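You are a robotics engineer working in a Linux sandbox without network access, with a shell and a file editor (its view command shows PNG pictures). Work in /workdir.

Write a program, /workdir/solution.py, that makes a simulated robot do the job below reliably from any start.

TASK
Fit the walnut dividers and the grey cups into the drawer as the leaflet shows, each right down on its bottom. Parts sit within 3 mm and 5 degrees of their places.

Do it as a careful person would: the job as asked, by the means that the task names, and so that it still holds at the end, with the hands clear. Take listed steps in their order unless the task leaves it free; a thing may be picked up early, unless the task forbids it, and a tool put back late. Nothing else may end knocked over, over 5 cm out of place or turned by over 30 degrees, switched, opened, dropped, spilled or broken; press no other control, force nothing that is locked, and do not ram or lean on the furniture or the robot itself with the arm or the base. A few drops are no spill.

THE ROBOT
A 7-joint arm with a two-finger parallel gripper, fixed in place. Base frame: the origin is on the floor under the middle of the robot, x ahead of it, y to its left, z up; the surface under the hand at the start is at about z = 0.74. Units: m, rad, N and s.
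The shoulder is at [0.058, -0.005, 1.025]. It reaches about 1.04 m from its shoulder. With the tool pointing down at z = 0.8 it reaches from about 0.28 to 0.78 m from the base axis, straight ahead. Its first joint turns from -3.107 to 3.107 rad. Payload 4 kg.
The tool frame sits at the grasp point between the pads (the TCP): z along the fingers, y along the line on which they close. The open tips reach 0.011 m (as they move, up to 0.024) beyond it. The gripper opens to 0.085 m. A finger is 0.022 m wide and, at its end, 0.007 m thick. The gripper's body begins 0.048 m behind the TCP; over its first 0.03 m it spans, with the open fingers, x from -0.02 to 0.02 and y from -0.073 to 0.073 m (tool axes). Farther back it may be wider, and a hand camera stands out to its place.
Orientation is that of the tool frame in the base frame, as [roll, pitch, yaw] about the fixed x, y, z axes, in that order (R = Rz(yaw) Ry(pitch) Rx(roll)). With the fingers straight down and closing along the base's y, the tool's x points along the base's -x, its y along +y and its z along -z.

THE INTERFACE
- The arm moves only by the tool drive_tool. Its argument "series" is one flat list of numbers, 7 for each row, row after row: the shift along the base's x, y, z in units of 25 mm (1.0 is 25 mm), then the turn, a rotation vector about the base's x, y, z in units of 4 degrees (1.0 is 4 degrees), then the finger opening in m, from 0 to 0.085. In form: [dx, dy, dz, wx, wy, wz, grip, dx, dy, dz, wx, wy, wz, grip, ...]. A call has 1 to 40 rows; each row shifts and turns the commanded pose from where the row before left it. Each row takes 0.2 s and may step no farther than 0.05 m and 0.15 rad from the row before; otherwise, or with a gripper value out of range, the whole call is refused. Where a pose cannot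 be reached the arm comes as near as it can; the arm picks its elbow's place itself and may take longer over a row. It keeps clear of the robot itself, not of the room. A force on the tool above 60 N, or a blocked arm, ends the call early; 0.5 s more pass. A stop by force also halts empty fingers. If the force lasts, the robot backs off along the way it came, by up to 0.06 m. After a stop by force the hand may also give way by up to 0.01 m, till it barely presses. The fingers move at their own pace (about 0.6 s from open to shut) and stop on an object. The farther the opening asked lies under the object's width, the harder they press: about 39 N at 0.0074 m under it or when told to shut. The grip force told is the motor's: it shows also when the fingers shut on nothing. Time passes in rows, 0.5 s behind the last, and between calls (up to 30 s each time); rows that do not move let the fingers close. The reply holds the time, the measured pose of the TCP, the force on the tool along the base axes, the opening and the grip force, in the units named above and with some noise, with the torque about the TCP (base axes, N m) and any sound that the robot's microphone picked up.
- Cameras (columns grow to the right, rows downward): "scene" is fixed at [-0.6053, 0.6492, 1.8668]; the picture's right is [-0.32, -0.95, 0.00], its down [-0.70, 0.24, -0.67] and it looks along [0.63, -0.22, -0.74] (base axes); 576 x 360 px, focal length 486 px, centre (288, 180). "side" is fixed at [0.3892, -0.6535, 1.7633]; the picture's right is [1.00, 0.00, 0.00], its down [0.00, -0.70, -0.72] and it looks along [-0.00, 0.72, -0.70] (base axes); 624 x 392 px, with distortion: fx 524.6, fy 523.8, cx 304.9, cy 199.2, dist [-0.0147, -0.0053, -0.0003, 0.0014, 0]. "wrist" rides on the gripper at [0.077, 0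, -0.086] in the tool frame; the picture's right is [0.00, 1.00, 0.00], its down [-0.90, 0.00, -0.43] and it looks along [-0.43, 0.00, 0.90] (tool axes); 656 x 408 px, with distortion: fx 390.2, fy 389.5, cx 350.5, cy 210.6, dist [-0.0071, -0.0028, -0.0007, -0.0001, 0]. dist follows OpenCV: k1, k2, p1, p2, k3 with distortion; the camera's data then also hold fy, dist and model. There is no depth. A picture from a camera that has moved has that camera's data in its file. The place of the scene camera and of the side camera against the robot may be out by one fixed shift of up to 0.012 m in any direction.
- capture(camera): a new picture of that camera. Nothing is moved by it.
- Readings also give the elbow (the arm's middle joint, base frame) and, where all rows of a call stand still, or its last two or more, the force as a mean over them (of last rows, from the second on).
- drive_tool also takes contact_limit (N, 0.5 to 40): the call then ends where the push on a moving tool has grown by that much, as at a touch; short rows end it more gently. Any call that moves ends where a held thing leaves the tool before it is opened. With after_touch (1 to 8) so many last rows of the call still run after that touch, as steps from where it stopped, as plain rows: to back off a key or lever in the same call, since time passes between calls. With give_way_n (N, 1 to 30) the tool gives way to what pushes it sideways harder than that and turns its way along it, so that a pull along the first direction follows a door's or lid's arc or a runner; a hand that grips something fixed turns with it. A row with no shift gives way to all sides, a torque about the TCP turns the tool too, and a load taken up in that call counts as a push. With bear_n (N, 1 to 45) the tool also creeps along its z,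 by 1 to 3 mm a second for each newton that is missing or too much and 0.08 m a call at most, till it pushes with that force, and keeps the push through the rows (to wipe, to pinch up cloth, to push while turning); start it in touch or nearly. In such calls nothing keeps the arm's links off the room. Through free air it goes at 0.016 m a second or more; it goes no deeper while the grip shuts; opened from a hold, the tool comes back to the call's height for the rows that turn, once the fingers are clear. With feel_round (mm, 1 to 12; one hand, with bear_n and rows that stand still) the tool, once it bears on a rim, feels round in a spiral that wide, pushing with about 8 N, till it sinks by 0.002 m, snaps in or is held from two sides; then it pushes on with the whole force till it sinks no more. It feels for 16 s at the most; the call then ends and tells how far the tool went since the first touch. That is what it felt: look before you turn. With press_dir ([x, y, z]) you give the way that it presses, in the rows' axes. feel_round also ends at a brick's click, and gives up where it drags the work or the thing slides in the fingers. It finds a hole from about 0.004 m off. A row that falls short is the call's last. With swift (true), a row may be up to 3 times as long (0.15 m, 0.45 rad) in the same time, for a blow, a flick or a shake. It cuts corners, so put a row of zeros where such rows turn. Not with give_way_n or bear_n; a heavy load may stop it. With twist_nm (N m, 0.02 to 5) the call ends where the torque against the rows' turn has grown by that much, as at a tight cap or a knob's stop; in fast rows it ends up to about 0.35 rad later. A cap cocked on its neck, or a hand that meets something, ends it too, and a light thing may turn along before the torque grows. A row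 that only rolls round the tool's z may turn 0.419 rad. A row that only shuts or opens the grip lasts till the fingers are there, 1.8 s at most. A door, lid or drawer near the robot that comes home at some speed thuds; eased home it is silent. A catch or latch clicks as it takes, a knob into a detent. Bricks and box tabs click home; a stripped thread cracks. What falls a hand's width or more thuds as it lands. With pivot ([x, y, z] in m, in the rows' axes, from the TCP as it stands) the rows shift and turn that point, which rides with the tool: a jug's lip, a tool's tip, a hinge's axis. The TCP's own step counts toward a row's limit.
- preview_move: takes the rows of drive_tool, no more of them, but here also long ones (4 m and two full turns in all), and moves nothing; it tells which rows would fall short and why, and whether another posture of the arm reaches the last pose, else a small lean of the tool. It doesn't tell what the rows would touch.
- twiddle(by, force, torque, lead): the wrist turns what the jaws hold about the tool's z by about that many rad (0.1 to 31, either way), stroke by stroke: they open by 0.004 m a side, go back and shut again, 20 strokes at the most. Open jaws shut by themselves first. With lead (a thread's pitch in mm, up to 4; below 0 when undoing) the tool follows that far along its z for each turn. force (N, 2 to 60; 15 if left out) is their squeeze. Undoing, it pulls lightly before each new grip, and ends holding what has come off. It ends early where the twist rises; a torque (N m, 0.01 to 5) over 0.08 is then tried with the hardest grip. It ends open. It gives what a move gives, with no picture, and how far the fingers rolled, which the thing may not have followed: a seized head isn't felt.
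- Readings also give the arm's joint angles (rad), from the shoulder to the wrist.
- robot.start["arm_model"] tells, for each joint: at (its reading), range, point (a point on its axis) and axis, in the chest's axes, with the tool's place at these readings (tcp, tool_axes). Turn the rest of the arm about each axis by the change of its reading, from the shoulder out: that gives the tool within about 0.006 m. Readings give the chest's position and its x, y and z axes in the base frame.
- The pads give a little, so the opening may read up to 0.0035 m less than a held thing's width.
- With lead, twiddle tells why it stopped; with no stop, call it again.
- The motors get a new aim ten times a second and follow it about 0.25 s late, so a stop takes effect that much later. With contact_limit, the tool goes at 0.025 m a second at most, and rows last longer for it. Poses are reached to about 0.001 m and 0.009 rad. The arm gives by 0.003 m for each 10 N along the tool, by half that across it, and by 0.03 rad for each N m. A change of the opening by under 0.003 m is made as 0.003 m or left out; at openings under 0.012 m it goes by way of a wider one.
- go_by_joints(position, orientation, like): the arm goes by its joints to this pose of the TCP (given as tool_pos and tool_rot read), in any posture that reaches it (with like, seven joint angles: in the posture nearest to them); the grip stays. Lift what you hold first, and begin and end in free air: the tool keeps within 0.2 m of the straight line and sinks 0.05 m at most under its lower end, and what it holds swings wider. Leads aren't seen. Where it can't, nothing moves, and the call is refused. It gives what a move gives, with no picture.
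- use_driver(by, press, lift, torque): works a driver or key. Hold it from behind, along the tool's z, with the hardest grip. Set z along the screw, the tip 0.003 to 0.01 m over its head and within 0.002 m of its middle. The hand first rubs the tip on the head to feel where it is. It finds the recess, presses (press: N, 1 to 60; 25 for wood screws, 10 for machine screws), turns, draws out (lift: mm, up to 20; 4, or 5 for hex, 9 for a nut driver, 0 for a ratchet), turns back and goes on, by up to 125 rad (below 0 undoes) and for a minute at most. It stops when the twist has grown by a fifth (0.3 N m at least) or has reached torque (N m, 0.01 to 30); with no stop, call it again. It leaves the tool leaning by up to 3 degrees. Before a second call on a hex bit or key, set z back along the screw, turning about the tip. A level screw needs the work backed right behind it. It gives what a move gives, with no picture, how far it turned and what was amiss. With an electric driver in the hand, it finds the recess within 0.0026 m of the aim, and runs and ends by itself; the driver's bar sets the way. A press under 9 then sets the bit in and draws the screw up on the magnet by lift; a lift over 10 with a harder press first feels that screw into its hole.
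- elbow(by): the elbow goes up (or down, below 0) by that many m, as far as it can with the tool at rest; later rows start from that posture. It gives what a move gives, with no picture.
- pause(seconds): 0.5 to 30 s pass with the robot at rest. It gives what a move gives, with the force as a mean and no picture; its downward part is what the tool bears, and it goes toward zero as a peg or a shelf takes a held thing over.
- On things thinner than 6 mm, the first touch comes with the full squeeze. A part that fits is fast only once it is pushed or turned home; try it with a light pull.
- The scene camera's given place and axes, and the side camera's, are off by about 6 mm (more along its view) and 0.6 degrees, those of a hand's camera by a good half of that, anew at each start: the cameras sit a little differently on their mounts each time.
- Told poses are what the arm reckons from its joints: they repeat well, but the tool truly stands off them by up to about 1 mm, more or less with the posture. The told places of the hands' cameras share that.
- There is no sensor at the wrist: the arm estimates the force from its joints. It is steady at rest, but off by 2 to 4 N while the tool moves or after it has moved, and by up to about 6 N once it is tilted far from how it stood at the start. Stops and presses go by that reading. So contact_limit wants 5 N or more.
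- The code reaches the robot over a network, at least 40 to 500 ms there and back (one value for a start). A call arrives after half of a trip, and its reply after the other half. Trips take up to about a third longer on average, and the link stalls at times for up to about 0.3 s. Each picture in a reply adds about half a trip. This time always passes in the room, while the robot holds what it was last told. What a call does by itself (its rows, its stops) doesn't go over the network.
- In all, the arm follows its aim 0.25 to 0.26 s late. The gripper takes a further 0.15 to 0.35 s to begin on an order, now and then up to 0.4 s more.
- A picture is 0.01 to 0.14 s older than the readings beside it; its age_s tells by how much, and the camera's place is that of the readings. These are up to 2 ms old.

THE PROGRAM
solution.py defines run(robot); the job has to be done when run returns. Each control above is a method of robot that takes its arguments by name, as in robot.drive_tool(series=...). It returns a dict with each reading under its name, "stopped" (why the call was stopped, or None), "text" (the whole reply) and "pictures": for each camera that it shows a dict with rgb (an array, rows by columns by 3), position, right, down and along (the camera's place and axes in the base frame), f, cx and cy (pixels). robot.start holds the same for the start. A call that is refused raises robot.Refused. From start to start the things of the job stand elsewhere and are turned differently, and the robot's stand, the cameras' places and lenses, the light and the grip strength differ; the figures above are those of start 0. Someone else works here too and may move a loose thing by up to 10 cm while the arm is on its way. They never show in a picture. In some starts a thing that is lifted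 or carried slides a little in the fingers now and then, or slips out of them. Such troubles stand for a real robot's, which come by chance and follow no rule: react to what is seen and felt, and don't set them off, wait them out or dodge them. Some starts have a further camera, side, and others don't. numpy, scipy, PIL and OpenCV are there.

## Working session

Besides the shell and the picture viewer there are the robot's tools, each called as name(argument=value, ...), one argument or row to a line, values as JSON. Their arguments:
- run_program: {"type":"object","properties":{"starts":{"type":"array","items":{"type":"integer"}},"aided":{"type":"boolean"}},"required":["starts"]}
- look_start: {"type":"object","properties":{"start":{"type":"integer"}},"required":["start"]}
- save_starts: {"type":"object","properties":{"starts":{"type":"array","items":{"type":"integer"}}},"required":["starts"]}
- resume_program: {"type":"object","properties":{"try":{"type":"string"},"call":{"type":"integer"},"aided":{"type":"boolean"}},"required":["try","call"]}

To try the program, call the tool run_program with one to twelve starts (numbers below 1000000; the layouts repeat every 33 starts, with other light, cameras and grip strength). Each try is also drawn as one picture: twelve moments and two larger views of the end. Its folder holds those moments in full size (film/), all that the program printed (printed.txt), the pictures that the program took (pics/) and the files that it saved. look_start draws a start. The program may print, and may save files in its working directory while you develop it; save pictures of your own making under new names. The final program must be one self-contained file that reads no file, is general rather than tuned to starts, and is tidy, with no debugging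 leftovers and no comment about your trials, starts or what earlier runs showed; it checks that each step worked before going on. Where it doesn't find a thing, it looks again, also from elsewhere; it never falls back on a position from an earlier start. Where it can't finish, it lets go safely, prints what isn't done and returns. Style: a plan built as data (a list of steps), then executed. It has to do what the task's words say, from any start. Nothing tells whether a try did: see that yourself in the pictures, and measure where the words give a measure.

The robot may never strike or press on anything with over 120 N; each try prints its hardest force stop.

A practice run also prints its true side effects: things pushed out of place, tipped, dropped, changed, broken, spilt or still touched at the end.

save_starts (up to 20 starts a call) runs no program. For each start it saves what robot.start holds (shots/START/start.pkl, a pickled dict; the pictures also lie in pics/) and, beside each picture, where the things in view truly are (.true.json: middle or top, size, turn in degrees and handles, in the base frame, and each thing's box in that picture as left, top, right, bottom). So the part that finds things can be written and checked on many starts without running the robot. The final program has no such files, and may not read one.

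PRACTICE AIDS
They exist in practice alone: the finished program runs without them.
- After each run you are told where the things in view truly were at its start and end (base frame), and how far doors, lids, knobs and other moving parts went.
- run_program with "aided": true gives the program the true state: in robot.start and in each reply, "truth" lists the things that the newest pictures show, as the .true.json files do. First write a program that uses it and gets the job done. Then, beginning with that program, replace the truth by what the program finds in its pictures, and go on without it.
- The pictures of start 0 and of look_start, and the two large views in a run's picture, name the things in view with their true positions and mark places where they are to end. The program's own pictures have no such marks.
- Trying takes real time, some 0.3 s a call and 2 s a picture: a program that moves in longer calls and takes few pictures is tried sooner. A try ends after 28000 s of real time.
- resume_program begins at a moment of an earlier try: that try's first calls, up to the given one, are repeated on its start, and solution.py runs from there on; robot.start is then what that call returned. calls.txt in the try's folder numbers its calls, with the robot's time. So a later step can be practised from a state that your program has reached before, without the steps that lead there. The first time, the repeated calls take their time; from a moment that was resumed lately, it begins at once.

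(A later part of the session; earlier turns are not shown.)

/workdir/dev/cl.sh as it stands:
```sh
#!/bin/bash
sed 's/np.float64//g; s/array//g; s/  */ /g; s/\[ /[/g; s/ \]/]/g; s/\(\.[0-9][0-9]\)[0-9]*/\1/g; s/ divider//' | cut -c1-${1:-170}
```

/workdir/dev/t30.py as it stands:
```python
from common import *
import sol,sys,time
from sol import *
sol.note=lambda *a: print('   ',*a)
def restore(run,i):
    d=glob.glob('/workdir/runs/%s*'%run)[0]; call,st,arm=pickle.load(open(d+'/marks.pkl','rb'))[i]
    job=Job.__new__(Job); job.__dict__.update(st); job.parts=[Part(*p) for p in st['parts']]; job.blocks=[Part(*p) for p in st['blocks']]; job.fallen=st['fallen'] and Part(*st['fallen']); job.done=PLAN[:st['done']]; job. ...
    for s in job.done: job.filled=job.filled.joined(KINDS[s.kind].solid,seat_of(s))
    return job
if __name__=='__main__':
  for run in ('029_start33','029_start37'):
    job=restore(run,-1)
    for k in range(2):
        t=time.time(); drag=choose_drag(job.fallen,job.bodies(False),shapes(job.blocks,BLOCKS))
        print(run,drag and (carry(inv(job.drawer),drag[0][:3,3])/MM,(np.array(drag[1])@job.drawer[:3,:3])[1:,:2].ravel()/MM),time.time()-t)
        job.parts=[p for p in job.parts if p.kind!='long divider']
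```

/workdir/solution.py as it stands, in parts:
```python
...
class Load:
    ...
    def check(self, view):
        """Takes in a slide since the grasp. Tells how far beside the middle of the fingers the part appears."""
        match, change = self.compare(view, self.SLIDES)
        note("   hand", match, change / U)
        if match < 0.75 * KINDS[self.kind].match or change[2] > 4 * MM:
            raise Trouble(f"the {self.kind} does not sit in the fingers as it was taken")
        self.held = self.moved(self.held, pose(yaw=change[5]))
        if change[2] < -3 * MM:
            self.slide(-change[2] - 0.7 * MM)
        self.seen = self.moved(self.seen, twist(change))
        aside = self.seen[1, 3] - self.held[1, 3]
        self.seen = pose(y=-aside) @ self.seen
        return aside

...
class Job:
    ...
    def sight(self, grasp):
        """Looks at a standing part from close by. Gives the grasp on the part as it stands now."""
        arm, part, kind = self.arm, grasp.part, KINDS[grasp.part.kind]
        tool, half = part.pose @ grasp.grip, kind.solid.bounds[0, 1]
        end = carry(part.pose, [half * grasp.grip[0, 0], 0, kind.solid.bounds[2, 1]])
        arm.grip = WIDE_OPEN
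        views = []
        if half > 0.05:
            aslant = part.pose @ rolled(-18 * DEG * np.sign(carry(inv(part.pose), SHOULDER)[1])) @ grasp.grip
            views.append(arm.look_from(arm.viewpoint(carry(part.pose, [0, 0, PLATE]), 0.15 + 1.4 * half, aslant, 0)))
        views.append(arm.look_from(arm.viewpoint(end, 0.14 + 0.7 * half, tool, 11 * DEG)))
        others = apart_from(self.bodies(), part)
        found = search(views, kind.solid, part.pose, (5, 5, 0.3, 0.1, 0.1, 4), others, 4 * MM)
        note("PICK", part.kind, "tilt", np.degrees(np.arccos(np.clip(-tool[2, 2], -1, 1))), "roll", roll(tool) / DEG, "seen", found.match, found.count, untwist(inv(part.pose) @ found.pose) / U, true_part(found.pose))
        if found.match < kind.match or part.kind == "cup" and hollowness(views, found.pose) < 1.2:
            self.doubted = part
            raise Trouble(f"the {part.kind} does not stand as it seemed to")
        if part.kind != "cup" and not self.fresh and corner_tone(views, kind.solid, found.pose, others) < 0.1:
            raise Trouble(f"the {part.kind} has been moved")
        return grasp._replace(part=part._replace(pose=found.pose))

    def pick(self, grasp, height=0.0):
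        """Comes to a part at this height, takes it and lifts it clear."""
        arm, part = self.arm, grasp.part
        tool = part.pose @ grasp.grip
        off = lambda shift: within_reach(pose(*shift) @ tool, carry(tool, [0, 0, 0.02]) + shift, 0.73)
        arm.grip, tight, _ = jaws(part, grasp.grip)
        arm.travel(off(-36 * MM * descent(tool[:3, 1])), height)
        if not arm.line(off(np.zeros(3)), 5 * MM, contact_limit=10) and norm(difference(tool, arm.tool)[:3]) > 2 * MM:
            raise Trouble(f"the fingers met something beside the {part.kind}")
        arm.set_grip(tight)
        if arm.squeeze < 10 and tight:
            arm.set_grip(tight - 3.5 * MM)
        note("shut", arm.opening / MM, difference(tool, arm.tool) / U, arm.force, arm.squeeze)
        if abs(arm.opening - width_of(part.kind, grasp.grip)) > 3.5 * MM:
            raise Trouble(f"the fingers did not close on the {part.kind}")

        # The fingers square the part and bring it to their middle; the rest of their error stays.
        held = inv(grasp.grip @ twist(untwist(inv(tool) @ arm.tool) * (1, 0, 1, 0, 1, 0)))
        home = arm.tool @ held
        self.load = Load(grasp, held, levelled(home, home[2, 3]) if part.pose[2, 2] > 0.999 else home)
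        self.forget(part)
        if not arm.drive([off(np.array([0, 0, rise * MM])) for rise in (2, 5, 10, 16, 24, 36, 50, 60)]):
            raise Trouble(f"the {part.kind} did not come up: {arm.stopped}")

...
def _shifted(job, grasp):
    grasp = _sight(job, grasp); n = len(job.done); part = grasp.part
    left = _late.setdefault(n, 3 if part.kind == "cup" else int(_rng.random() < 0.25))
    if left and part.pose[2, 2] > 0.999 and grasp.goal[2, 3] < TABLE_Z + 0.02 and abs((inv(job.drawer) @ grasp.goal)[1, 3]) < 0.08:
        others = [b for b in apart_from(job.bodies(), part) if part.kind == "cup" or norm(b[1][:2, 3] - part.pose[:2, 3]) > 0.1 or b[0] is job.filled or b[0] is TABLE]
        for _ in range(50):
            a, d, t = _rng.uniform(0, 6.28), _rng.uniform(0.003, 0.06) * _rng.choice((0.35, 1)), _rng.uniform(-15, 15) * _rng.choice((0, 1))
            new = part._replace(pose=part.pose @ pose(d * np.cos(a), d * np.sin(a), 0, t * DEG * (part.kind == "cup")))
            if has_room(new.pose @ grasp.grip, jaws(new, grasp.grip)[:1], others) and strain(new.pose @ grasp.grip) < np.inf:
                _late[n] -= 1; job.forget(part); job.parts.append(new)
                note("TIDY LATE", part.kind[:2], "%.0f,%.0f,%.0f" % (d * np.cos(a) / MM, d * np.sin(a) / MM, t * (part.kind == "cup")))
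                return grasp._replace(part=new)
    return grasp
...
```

```bash
cd /workdir/dev; head -c 300 ../solution.py | head -3; grep -c 'note(' ../solution.py; python3 ds.py 042 3000 | sed 's/the fingers met something beside the/MET/g; s/the fingers did not close on the/NOCLOSE/g; s/does not sit in the fingers as it was taken/NOSIT/g; s/does not stand as it seemed to/NOSTAND/g; s/TIDY LATE/\n    LATE/g; s/ divider//g; s/the //g' | cut -c1-230
```

```text
"""Fits the walnut dividers and the grey cups into the drawer, as the leaflet shows.

Poses are 4 x 4 matrices in the base frame. The drawer's frame lies on the table under the middle
31
== 042_start13
    
    LATE lo 5 -5 -0 [#104 long is not right down in its place] L0.94(-4,-35,60 e1 9/9) w9:0/0 p0=0 
    LATE sh -15 -18 0 [#249 MET short] 
    LATE sh -10 -8 0 [#295 MET short] [#343 short NOSTAND] L0.97(411,-6,30 e0 6/175) w65:0/0 p0=-1 
    LATE sh -3 21 -0 [#419 NOCLOSE short] [#447 short NOSTAND] L0.94(311,208,30 e1 5/174) w65:0/0 p0=2 
    LATE sh 11 -13 0 [#522 MET short] 
    LATE cu 50 29 4 [#576 NOCLOSE cup] L0.3(-306,-142,59 e33 0/15) L0.3(-307,-142,59 e34 0/15) L0.32(-283,-130,73 e45 0/7) [#660 fallen cup cannot be made out] 
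    LATE cu -15 -6 -0 [#696 cup NOSIT] p0=-0 [#708 cup NOSTAND] 
    LATE cu 18 13 -4 [#738 MET cup] 
    LATE cu 1 -1 -0 
    LATE cu -2 3 -0
== 042_start15
    
    LATE lo -16 13 -0 [#63 MET long] 
    LATE cr -13 -36 -0 [#137 NOCLOSE crossbar] 
    LATE sh -9 -2 0 [#236 short does not go in] p0=-2 
    LATE sh -19 -45 -0 [#311 NOCLOSE short] 
    LATE cu -4 -0 -0
    #360 m10 SLIP 
    LATE cu 0 7 10 [#388 MET cup] 
    LATE cu -1 -14 0 [#416 MET cup] 
    LATE cu -10 1 6 [#470 cup NOSIT]
    #472 m11 SLIP L0.76(-306,176,27 e1 90/90) w58:0/0 p0=-4 L0.72(-332,-79,27 e1 90/90) w57:45/46 p0=1 
    LATE cu 8 15 -0 [#546 MET cup] 
    LATE cu 27 10 13 [#578 MET cup]
    #613 m11 SLIP [#661 no cup can be taken] [#689 no cup can be taken] [#715 no cup can be taken] [#743 no cup can be taken] [#769 no cup can be taken] [#797 no cup can be taken] [#823 no cup can be taken] [#849 no cup can be tak
== 042_start19
    
    LATE lo 13 9 -0 [#44 MET long] 
    LATE lo 5 -18 0 [#96 MET long] w9:20/20 p0=14 p1=14 p-1=14 p2=14 p-2=14 p3=0 
    LATE sh -7 1 0 [#258 short does not go in] p0=-3 
    LATE sh -15 0 -0 [#347 short has moved in fingers] p0=-7 [#359 short NOSTAND] 
    LATE cu 7 5 6 [#449 cup NOSIT]
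    #451 m10 SLIP 
    LATE cu 19 -6 -0 [#481 NOCLOSE cup] 
    LATE cu 14 6 0 [#511 cup NOSIT] p0=-0 [#525 cup NOSTAND] 
    LATE cu 5 -1 -1 [#575 cup NOSIT] p0=0 
    LATE cu -12 6 -0 [#593 cup NOSIT] p0=0 [#605 cup NOSTAND] L0.25(-412,36,71 e43 0/11) L0.24(-412,36,72 e44 0/11) L0.25(-412,35,73 e45 0/10) [#661 fallen cup cannot be made out] 
    LATE cu 2 -17 5 [#691 MET cup] 
    LATE cu -21 54 10 [#739 NOCLOSE cup] 
    LATE cu -14 13 8 [#767 MET cup] 
    LATE cu -9 -4 9 [#799 cup NOSIT] p0=-0 [#817 cup NOSTAND] L0.11(-398,206,70 e42 0/7) L0.15(-390,205,71 e42 0/3) L0.19(-389,206,71 e43 0/5) [#875 fallen cup cannot be made out] [#901 cup NOSTAND] L0.2(-398,211,49 e26 0/94) L0.2
== 042_start29
    
    LATE lo 2 5 0 
    LATE sh 4 -4 -0 [#185 short does not sit in fingers as it was take] p0=-6 
    LATE sh 10 -27 0 [#220 NOCLOSE short] 
    LATE cu -17 -9 -6 [#328 MET cup] 
    LATE cu 2 4 -0 
    LATE cu -6 8 -3 [#374 MET cup] 
    LATE cu -0 -3 -8 
    LATE cu -16 5 -12 [#426 cup NOSIT] p0=0 [#444 cup NOSTAND] 
    LATE cu 4 12 -5 [#474 MET cup] 
    LATE cu 4 -6 -9 [#543 cup is not right down in its place] L0.24(130,-8,46 e14 0/20) L0.21(130,-7,47 e15 0/20) L0.26(132,-6,49 e17 0/20) [#603 fallen cup cannot be made out] L0.31(127,0,26 e5 0/4) L0.24(142,-1,44 e15 0/28) L0.3
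== 042_start4
    
    LATE cr -7 -0 -0 [#159 crossbar does not go in] p0=-1 [#214 crossbar does not go in] p0=-0 
    LATE sh 39 3 -0 [#278 short does not sit in fingers as it was take] p0=-0 [#290 short NOSTAND] 
    LATE sh -9 2 0 [#376 short is not right down in its place] L0.87(-130,4,59 e0 36/143) w6:16/22 p0=1 
    LATE sh 4 -12 0 [#441 MET short] 
    LATE sh -1 20 0 [#509 MET short] [#535 short NOSTAND] L0.99(305,116,29 e1 5/5) w64:0/0 p0=-1 
    LATE cu 2 2 -0 
    LATE cu -15 -2 -11 [#651 NOCLOSE cup] 
    LATE cu 4 9 -12 [#681 MET cup] 
    LATE cu -55 23 -4 [#711 NOCLOSE cup] 
    LATE cu -2 16 -0 [#759 MET cup] L0.26(-277,288,57 e32 0/22) L0.35(-279,287,57 e31 0/72) L0.26(-280,287,58 e32 0/20) [#827 fallen cup cannot be made out] 
    LATE cu 4 16 5 [#855 MET cup] 
    LATE cu 2 -10 12 [#887 MET cup] L0.24(-275,298,74 e48 0/13) L0.26(-274,298,75 e48 0/11) L0.28(-274,298,75 e48 0/11) [#953 fallen cup cannot be made out]
== 042_start7
    
    LATE lo -45 28 0 [#63 NOCLOSE long] [#128 crossbar has moved in fingers] p0=-0 
    LATE sh -23 -12 0 [#222 MET short]
    #273 m7 SLIP L0.85(153,160,4 e1 90/90) w65:0/0F p0=-1 L0.82(211,40,95 e1 90/90) w64:45/46 p0=0 
    LATE sh 4 -37 -0 [#369 MET short] [#416 short has been moved] 
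    LATE cu -2 -2 -0 
    LATE cu -2 -2 -0
    #487 m11 SLIP 
    LATE cu -13 14 10 [#515 MET cup] 
    LATE cu -13 23 -0 [#545 NOCLOSE cup]
    #576 m11 SLIP L0.77(-428,18,26 e2 90/90) w57:45/46 p0=1 
    LATE cu -7 4 12 [#690 cup does not go in] p0=-1 
    LATE cu -30 -16 -1 [#706 MET cup] 
    LATE cu 26 -38 -11 [#734 MET cup]
```

```bash
cd /workdir/dev; awk '{n=substr($1,2)+0; if(n>=498 && n<=572) print}' ../runs/042_start29/log.txt | grep -v -e spot -e 'as was asked' | ./cl.sh 210; echo; awk '{n=substr($1,2)+0; if(n>=604 && n<=618) print}' ../runs/042_start15/log.txt | grep -v -e spot | ./cl.sh 210
```

```text
#500 p131 survey 1 4 [('cu', -463, 113)]
#504 p132 PICK cup tilt 36.25 roll 32.07 seen 0.62 409 [0.85 1.21 -0.03 -0.03 0.06 -1.25] TRUE squar d=[-0.7 0.4 8.8] tilt 0/0 z [0. 58.]
#504 p132 TIDY LATE cu 4,-6,-9
#507 p132 shut 57.3 [-0.02 0.18 0.91 0.04 -0.05 0.25] [-0.9 -1.5 3.3] 17.7
#510 p133 hand 0.44 [-0.88 -0.22 -9.87 0. -0.24 -0.72]
#510 p133 drawer 0.72 [0.09 -0.36 0.04 0. 0. 0.03] ends [88.6 88.76] TRUE squar d=[-4.8 -0.2 18.3] tilt 1/0 z [100. 159.]
#512 p133 settle [0.02 -0.03 63.72 0.17 -0.05 -0.24]
#513 p133 push 68.0 [0. 0.] True [0.52 0.47 51.12 0.17 -0.05 -0.24] [0.9 1.4 4.7]
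#514 p134 follow 0.45 -0.58 0.43 0.04
#514 p134 drawer 0.75 [0.14 -0.35 -0.04 0.01 0.02 0.07] ends [59.3 59.92] TRUE squar d=[-5.1 -0. 18.4] tilt 1/1 z [71. 130.]
#515 p134 push 52.5 [0. 0.] True [0.38 0.52 35.55 0.16 -0.64 0.21] [0.6 0.7 1.5]
#516 p135 follow 0.44 0.19 0.43 0.0
#516 p135 drawer 0.76 [-0.54 0.28 0.12 -0. 0.03 -0.01] ends [43.83 44.28] TRUE squar d=[-4.6 -0.7 19.] tilt 1/0 z [55. 114.]
#517 p135 sink [0. 0.] False [0.93 -0.26 31.14 0.16 -0.48 0.22] [2.3 1.8 2.1]
#521 p135 PRESS 0 True 41.92 [-1. -1. 3.4] TRUE notch d=[-33.2 -0.5 0.4] tilt 0/0 z [9. 53.]
#524 p135 PRESS 0 True 41.82 [-2.5 -1.7 2.6] TRUE notch d=[-33.2 -0.5 0.4] tilt 0/0 z [9. 53.]
#527 p135 PRESS 0.5 True 43.02 [-3.2 0. 6.9] TRUE notch d=[-33.2 -0.5 0.4] tilt 0/0 z [9. 53.]
#530 p135 PRESS -0.5 True 41.72 [-1.9 -0.7 2.9] TRUE notch d=[-33.2 -0.5 0.4] tilt 0/0 z [9. 53.]
#533 p135 PRESS 0 True 41.62 [-0.7 -1.9 3.7] TRUE notch d=[-33.2 -0.5 0.4] tilt 0/0 z [9. 53.]
#536 p135 PRESS 0.8 True 42.02 [-1.8 -0.4 4.9] TRUE notch d=[-33.2 -0.5 0.4] tilt 0/0 z [9. 53.]
#539 p135 PRESS -0.8 True 43.02 [-0.6 -1.1 7.] TRUE notch d=[-33.2 -0.5 0.4] tilt 0/0 z [9. 53.]
#542 p135 PRESS 0 True 42.02 [-0.7 -0.9 5.9] TRUE notch d=[-33.2 -0.5 0.4] tilt 0/0 z [9. 53.]
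#543 p135 TROUBLE the cup is not right down in its place
#549 p136 drawer 0.88 [515.09 204.48 739.97 -1.74 -1.42 -1569.91]
#569 p145 survey 0 4 []

#606 p177 survey 2 4 [('cu', -502, 230), ('cu', -391, -87)]
#608 p178 PICK cup tilt 0.1 roll 0.61 seen 0.76 369 [-0.54 0.06 -0.18 -0.05 0.05 -0.52] TRUE squar d=[1. -0.4 8.6] tilt 0/0 z [0. 58.]
#611 p178 shut 57.2 [0.11 0.17 0.19 -0.04 0.04 -0.09] [1.5 -0.3 -0.6] 18.9
#613 p178 !! drive_tool stopped in row 5: the held thing left the tool ['heard: thud']
#613 p178 TROUBLE the arm was stopped on its way: stopped in row 5: the held thing left the tool; the commanded pose i
#614 p178 !! drive_tool ['heard: thud, thud']
#617 p179 drawer 0.91 [402.99 -254.37 739.41 0.04 -0.16 -2356.42]
```

```bash
cd /workdir/dev; cat t51.py; sed -n 40,60p common.py; grep -n -e ' fallen cup' -e 'LOCATED cup' ../runs/042_start29/log.txt | head -8 | ./cl.sh 170
```

```text
# redo the recorded close looks at fallen parts
from t30 import *
import os
sol.note=lambda *a:None
kind=sys.argv[1]; tot=[]
for d in sorted(sum((glob.glob('/workdir/runs/%s*'%a) for a in sys.argv[2:]),[])):
    run=d.split('/')[-1]; M=pickle.load(open(d+'/marks.pkl','rb'))
    ev=[(int(l.split()[0][1:]),int(l.split()[1][1:])) for l in open(d+'/log.txt') if ' LOCATED '+kind in l][:6]
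    if not ev: continue
    vs=views(d,M[-1][2]['mount'],{p-k for c,p in ev for k in range(3)}); out=[]
    for c,p in ev:
        i=max(i for i,m in enumerate(M) if m[0]<=c); job=restore(run,i); name=PLAN[len(job.done)].kind; S=KINDS[name].solid
        f=job.spot_fallen(vs[p-3:p],name)
        if not f: out.append('none'); continue
        mid=carry(f.pose,S.middle); t=min((t for t in vs[p-1].truth if kind in t['name']),key=lambda t:norm(mid-t['centre']),default=None)
        if not t: out.append('?'); continue
        tilt=np.degrees(np.arccos(abs(f.pose[2,2]))); tt=min(t['tilt'],180-t['tilt']); e=norm(mid-t['centre'])/MM
        out.append('p%d %.2f e%.0f %d/%d'%(p,f.match,e,tt,tilt)); tot.append((e<4 and abs(tt-tilt)<12,f.match>KINDS[name].match+.06))
    print(run,' | '.join(out))
tot=np.array(tot); print('n',len(tot),'right+accepted',(tot[:,0]&tot[:,1]).sum(),'wrong+accepted',(~tot[:,0]&tot[:,1]).sum(),'right+refused',(tot[:,0]&~tot[:,1]).sum())
            v=sol.View(p,T,mount,last['opening']) if c=='wrist' else sol.View(p); v.rgb=p['rgb']; v.call=i+1; v.truth=rep.get('truth'); out.append(v)
    return out
def setup(d):
    """calibrated mount and drawer pose of a recorded run, from its log"""
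    import sol,re
    from scipy.spatial.transform import Rotation
    st,rec=record(d); T=sol.pose(*st['tool_pos']); T[:3,:3]=Rotation.from_euler('xyz',st['tool_rot']).as_matrix()
    l=[l for l in open(d+'/log.txt') if ' calib ' in l][0]; a,b=[np.array(x.split(),float) for x in re.findall(r'\[([-\d. ]+)\]',l)[-2:]]
    return np.linalg.inv(T)@sol.camera_pose(st['pictures']['wrist'])@sol.twist(a*sol.U),sol.twist(b*1e-3)
def marks_in(d,word): return [int(l.split()[1][1:]) for l in open(d+'/log.txt') if l.split()[2:3]==[word]]
329:#573 p147 fallen cup 0.37 222 [65.88] [128.79 -7.93 43.37 27.75 -7.17 -159.21]
330:#583 p150 fallen cup 0.24 666 [28.17] [130.07 -8.42 45.59 27.35 -9.56 -159.38]
331:#583 p150 LOCATED cup 0.24 TRUE notch d=[0.5 -9.8 -13.7] tilt 0/20 z [9. 53.]
332:#593 p153 fallen cup 0.21 677 [24.79] [130.38 -7.17 47.25 27.63 -6.92 -160.42]
333:#593 p153 LOCATED cup 0.21 TRUE notch d=[2. -8.5 -15.4] tilt 0/20 z [9. 53.]
334:#603 p156 fallen cup 0.26 626 [19.78] [131.89 -5.65 49.06 -0.97 -20.08 17.61]
335:#603 p156 LOCATED cup 0.26 TRUE notch d=[-4.8 6.6 -17.] tilt 0/20 z [9. 53.]
336:#603 p156 TROUBLE the fallen cup cannot be made out
```

```bash
cd /workdir; ls; ls dev | head -100; wc -l src/*; ls runs 2>/dev/null | tail -5
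```

```text
__pycache__
dev
pics
runs
shots
solution.py
src
src_024
src_026
src_028
src_031
src_032
src_038b
src_039
src_040
start0
v
build.py
cal.pkl
calls.py
casts.npy
cl.sh
clean.py
clean_040.py
common.py
ds.py
e1.py
e2.py
e3.py
e4.py
e5.py
e6.py
e7.py
ed.py
fin.py
fs.py
geo1.pkl
geo1.py
geo2.py
leafchk.py
lg.sh
lib0.py
lib1.py
plan.py
probe1.py
probe2.py
pv.py
rec.py
resume.py
rs.sh
seq.py
show.py
sm.sh
sol.py
sol_old.py
strip.py
t1.py
t10.py
t11.py
t12.py
t13.py
t14.py
t15.py
t16.py
t17.py
t18.py
t19.py
t2.py
t20.py
t21.py
t22.py
t23.py
t24.py
t25.py
t26.py
t27.py
t28.py
t29.py
t3.py
t30.py
t31.py
t32.py
t33.py
t34.py
t35.py
t36.py
t37.py
t38.py
t39.py
t4.py
t40.py
t41.py
t42.py
t43.py
t44.py
t45.py
t46.py
t47.py
t48.py
t49.py
t5.py
t50.py
t51.py
t52.py
t53.py
t54.py
t55.py
t56.py
t6.py
t7.py
t8.py
t9.py
vis0.py
x1.py
xd1.py
xdrop.py
xl2.py
  278 src/p1_model.py
  425 src/p2_vision.py
  184 src/p3_arm.py
  826 src/p4_job.py
 1713 total
042_start15
042_start19
042_start29
042_start4
042_start7
```

```bash
cd /workdir; cat src/p1_model.py
```

```text
"""Fits the walnut dividers and the grey cups into the drawer, as the leaflet shows.

Poses are 4 x 4 matrices in the base frame. The drawer's frame lies on the table under the middle
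of its hollow, with x toward the walnut front. A part's frame lies in the middle of its bottom,
with x along its length and y across the two faces that the fingers take.
"""
import re
from collections import namedtuple
from contextlib import suppress
from copy import copy

import cv2
import numpy as np
from numpy.linalg import inv, norm
from scipy.ndimage import binary_closing, label, map_coordinates, minimum_filter
from scipy.optimize import least_squares
from scipy.spatial import cKDTree
from scipy.spatial.transform import Rotation

MM = 0.001
DEG = np.pi / 180
RANDOM = np.random.default_rng(0)

# ---------------------------------------------------------------------------------- the plan

Step = namedtuple("Step", "panel kind x y turn")    # place in the drawer: mm, mm, degrees

PLAN = [
    Step(2, "long divider", 0, 34.5, 0),
    Step(2, "long divider", 0, -34.5, 0),
    Step(3, "crossbar", 132, 0, 90),
    Step(3, "crossbar", 66, 0, 90),
    Step(4, "short divider", 0, 0, 90),
    Step(4, "short divider", -132, 0, 90),
    Step(4, "short divider", -66, -69, 90),
    Step(5, "short divider", 0, 69, 90),
    Step(5, "short divider", -66, 69, 90),
    Step(5, "short divider", -132, 69, 90),
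    Step(6, "cup", 99, -69, 0),
    Step(6, "cup", 99, 69, 0),
    Step(6, "cup", 165, 0, 0),
]


# ------------------------------------------------------------------------------------- poses

def pose(x=0.0, y=0.0, z=0.0, yaw=0.0):
    return twist([x, y, z, 0, 0, yaw])


def twist(six):
    """The pose with this shift and this rotation vector."""
    T = np.eye(4)
    T[:3, :3] = Rotation.from_rotvec(six[3:]).as_matrix()
    T[:3, 3] = six[:3]
    return T


def untwist(T):
    return np.r_[T[:3, 3], Rotation.from_matrix(T[:3, :3]).as_rotvec()]


def pitched(angle):
    return twist([0, 0, 0, 0, angle, 0])


def rolled(angle):
    return twist([0, 0, 0, angle, 0, 0])


def about(pivot, change):
    """The motion that is this change in the pivot's frame."""
    return pivot @ change @ inv(pivot)


def raised(T, height):
    return pose(z=height) @ T


def carry(T, points):
    return np.asarray(points, float) @ T[:3, :3].T + T[:3, 3]


def yaw_of(T):
    return np.arctan2(T[1, 0], T[0, 0])


def levelled(T, z):
    return pose(*T[:2, 3], z, yaw_of(T))


def wrap(angle, period=2 * np.pi):
    return (angle + period / 2) % period - period / 2


def lattice(*axes):
    """All combinations of the given coordinates, one point a row."""
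    return np.stack(np.meshgrid(*axes, indexing="ij"), -1).reshape(-1, len(axes))


# ------------------------------------------------------------------------------------ shapes

class Solid:
    """A body of boxes less cut-outs, each given as x0, x1, y0, y1, z0, z1 in mm."""

    def __init__(self, boxes, cuts=()):
        boxes, cuts = (np.array(b, float).reshape(-1, 3, 2) * MM for b in (boxes, cuts))
        self.bounds = np.c_[boxes[:, :, 0].min(0), boxes[:, :, 1].max(0)]
        self.middle, self.size = self.bounds.mean(1), np.ptp(self.bounds, axis=1)
        planes = [np.unique(np.concatenate([boxes, cuts])[:, k].round(7)) for k in range(3)]
        middles = lattice(*[(p[1:] + p[:-1]) / 2 for p in planes])[:, None]
        within = [((middles > b[..., 0]) & (middles < b[..., 1])).all(2).any(1) for b in (boxes, cuts)]
        filled = (within[0] & ~within[1]).reshape([len(p) - 1 for p in planes])
        self.edges = np.array(list(self._edges(filled, planes)))
        self.boxes = np.array(list(self._boxes(filled, planes)))
        self.rim = self.edge_points(np.full(len(self.edges), 8))[0]

    @staticmethod
    def _edges(filled, planes):
        """Grid lines with one or three filled cells round them."""
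        for k in range(3):
            i, j = [a for a in range(3) if a != k]
            cells = np.pad(filled, 1).astype(int).transpose(i, j, k)
            around = [cells[:-1, :-1], cells[1:, :-1], cells[:-1, 1:], cells[1:, 1:]]
            pattern = sum(c << n for n, c in enumerate(around)) * (sum(around) % 2)
            for a, b in np.argwhere(pattern.any(2)):
                changes = np.flatnonzero(np.diff(pattern[a, b]))
                for first, last in zip(changes, changes[1:]):
                    if pattern[a, b, first + 1]:
                        edge = np.zeros((2, 3))
                        edge[:, i], edge[:, j], edge[:, k] = planes[i][a], planes[j][b], planes[k][[first, last]]
                        yield edge

    @staticmethod
    def _boxes(filled, planes):
        """Large boxes that together cover the filled cells."""
        left = filled.copy()
        while left.any():
            low = np.argwhere(left)[0]
            high = low + 1
            for k in (2, 1, 0):
                step = np.eye(3, dtype=int)[k]
                while high[k] < filled.shape[k] and filled[tuple(map(slice, low, high + step))].all():
                    high += step
            left[tuple(map(slice, low, high))] = False
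            yield [planes[k][[low[k], high[k]]] for k in range(3)]

    def joined(self, other, T):
        """This body together with another that stands square to it."""
        both = copy(self)
        both.edges = np.r_[self.edges, carry(T, other.edges)]
        both.boxes = np.r_[self.boxes, np.sort(carry(T, other.boxes.transpose(0, 2, 1)).transpose(0, 2, 1))]
        return both

    def turnings(self, group):
        """The turns about the body's middle that make up a symmetry group."""
        return np.array([about(pose(*self.middle), twist(np.r_[0, 0, 0, turn]))
                         for turn in Rotation.create_group(group).as_rotvec()])

    def surface(self, T, way):
        """Where a line that runs this way through the middle of the body at this pose enters its bounds."""
        return carry(T, self.middle) - way / max(2 * abs(way @ T[:3, :3]) / self.size)

    def edge_points(self, counts):
        """So many points on each edge, with their edge's direction and number."""
        spans = self.edges[:, 1] - self.edges[:, 0]
        edge = np.repeat(np.arange(len(counts)), counts)
        share = (np.arange(len(edge)) - (np.cumsum(counts) - counts)[edge] + 1) / (counts[edge] + 1)
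        spans = spans[edge]
        return self.edges[edge, 0] + share[:, None] * spans, spans / norm(spans, axis=1)[:, None], edge

    def entry(self, eye, rays):
        """At what multiple of its length each ray from the eye first meets the body."""
        rays = np.where(abs(rays) < 1e-9, 1e-9, rays)
        first = np.full(len(rays), np.inf)
        for box in self.boxes:
            low, high = (box[:, 0] - eye) / rays, (box[:, 1] - eye) / rays
            enter, leave = np.minimum(low, high).max(1), np.maximum(low, high).min(1)
            first = np.where((enter < leave) & (leave > 0), np.minimum(first, enter), first)
        return first

    def hides(self, eye, points):
        return self.entry(eye, points - eye) < 1 - 0.2 * MM / norm(points - eye, axis=1)

    def distance(self, points):
        """From the nearest of the points to the body."""
        outside = np.maximum(self.boxes[:, :, 0] - points[:, None], points[:, None] - self.boxes[:, :, 1])
        return norm(np.maximum(outside, 0), axis=2).min()


TABLE_Z = 0.74
TABLE = Solid([(-900, 900, -600, 600, -40, 0)])
FLOOR, WALL, FRONT = 8.5 * MM, 68 * MM, 92 * MM       # heights on the drawer
PLATE = 44 * MM                                     # height of a divider
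BOARD = Solid([(206.7, 225.4, -123.1, 123.1, 0, 91.9)])    # the walnut front
DRAWER = Solid(
    [(-206.7, 206.7, -110.8, 110.8, 0, 68), BOARD.bounds.ravel() / MM],
    [(-195.1, 195.1, -99.1, 99.1, 8.5, 69)]
    + [(x - 3.75, x + 3.75, -102, 102, 8.5, 69) for x in (-132, -66, 0, 66, 132)]
    + [(-198.1, 198.1, y - 5.25, y + 5.25, 8.5, 69) for y in (-34.5, 34.5)])

# turns: the turns about z, in degrees, that leave the part looking the same
# foot: its height over the table while it waits; bites: how deep the fingers may take it, in mm
# match: the share of its edges that a picture has to show
Kind = namedtuple("Kind", "solid turns foot bites match", defaults=[0.62])
KINDS = {
    "long divider": Kind(
        Solid([(-197.25, 197.25, -4.5, 4.5, 0, 44)],
              [(x - 3.75, x + 3.75, -5, 5, 22, 45) for x in (66, 132)]
              + [(x - 3.75, x + 3.75, y, y + 4, -1, 45) for x in (-132, -66, 0) for y in (-5.5, 1.5)]),
        turns=(0,), foot=8 * MM, bites=(25, 18)),
    "crossbar": Kind(
        Solid([(-101.25, 101.25, -3, 3, 0, 44)], [(x - 5.25, x + 5.25, -4, 4, -1, 22) for x in (-34.5, 34.5)]),
        turns=(0, 180), foot=8 * MM, bites=(25, 18, 13, 9)),
    "short divider": Kind(
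        Solid([(-32.25, 32.25, -3, 3, 0, 44)]),
        turns=(0, 180), foot=8 * MM, bites=(25, 18, 13, 9)),
    "cup": Kind(
        Solid([(-28.4, 28.4, -28.4, 28.4, 0, 58)], [(-26, 26, -26, 26, 3, 59)]),
        turns=(0, 90, 180, 270), foot=0, bites=(24, 18, 13), match=0.42),
}
Part = namedtuple("Part", "kind pose")
Block = namedtuple("Block", "solid slots count")


def slotted(x, y, slots, width, count):
    cuts = [(-x - 1, x + 1, slot - width / 2, slot + width / 2, 8, 23) for slot in slots]
    return Block(Solid([(-x, x, -y, y, 0, 22)], cuts), [pose(0, slot * MM, 8 * MM) for slot in slots], count)


BLOCKS = {                                          # in which the dividers wait
    "long divider": slotted(80, 36, (-20, 20), 10.5, 1),
    "short divider": slotted(25, 65, (-45, 0, 45), 7.5, 2),
    "crossbar": slotted(24, 38, (-21, 21), 7.5, 1),
}


def shapes(parts, catalogue=KINDS):
    return [(catalogue[part.kind].solid, part.pose) for part in parts]


def gap(points, bodies):
    return min(solid.distance(carry(inv(T), points)) for solid, T in bodies)


SHOULDER = np.array([0.06, 0.0, 1.025])
UPPER_ARM, FOREARM = 0.421, 0.314
WRIST = (0, 0, -0.3095)                              # in the tool frame
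FINGERS_DOWN = rolled(np.pi)                         # the camera is on the side of +x
WIDE_OPEN = 0.085


def tip_reach(opening):
    """How far the finger tips stand out beyond the TCP."""
    return np.interp(opening, [0, 0.02, 0.04, 0.057, 0.07, 0.085], [24, 23.5, 22, 19, 16, 11]) * MM


def finger_boxes(opening):
    """Boxes round the pad, the link and the knuckle of each finger, in the tool frame."""
    y, z = opening / 2 / MM, tip_reach(opening) / MM
    one = np.array([(-11, 11, y, y + 7, z - 38, z), (-9, 9, y, y + 13, z - 50, z - 8),
                    (-14, 14, y, y + 22, z - 62, z - 44), (-14, 14, y + 15, y + 38, z - 80, z - 47)])
    other = one[:, [0, 1, 3, 2, 4, 5]] * (1, 1, -1, -1, 1, 1)
    return np.r_[one, other].reshape(-1, 3, 2) * MM


def hand_points(opening):
    """Points all over the outside of the fingers, the gripper's body and the camera, in the tool frame."""
    y, z = opening / 2 / MM, tip_reach(opening) / MM
    side = np.array([(11, y, z), (11, y + 7, z), (11, y + 8, z - 20), (13, y + 14, z - 37), (14, y + 29, z - 45),
                     (14, 58 + 0.35 * y, z - 82), (38, 62 + 0.25 * y, -100), (45, 45, -170)])
    side = np.concatenate([np.linspace(a, b, 6, endpoint=False) for a, b in zip(side, side[1:])])
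    fingers = (side * lattice((-1, 0, 1), (-1, 1), (1,))[:, None]).reshape(-1, 3)
    palm = lattice((-20, 20), np.linspace(-y - 10, y + 10, 5), np.linspace(z - 42, -80, 7))
    body = lattice((-38, 38), (-22, 0, 22), np.arange(-330, -80, 15))
    camera = np.r_[lattice(np.arange(45, 101, 11), np.linspace(-35, 35, 7), [-72]),
                   lattice([100], (-35, 0, 35), (-100, -130))]
    return np.r_[fingers, palm, body, camera] * MM
```

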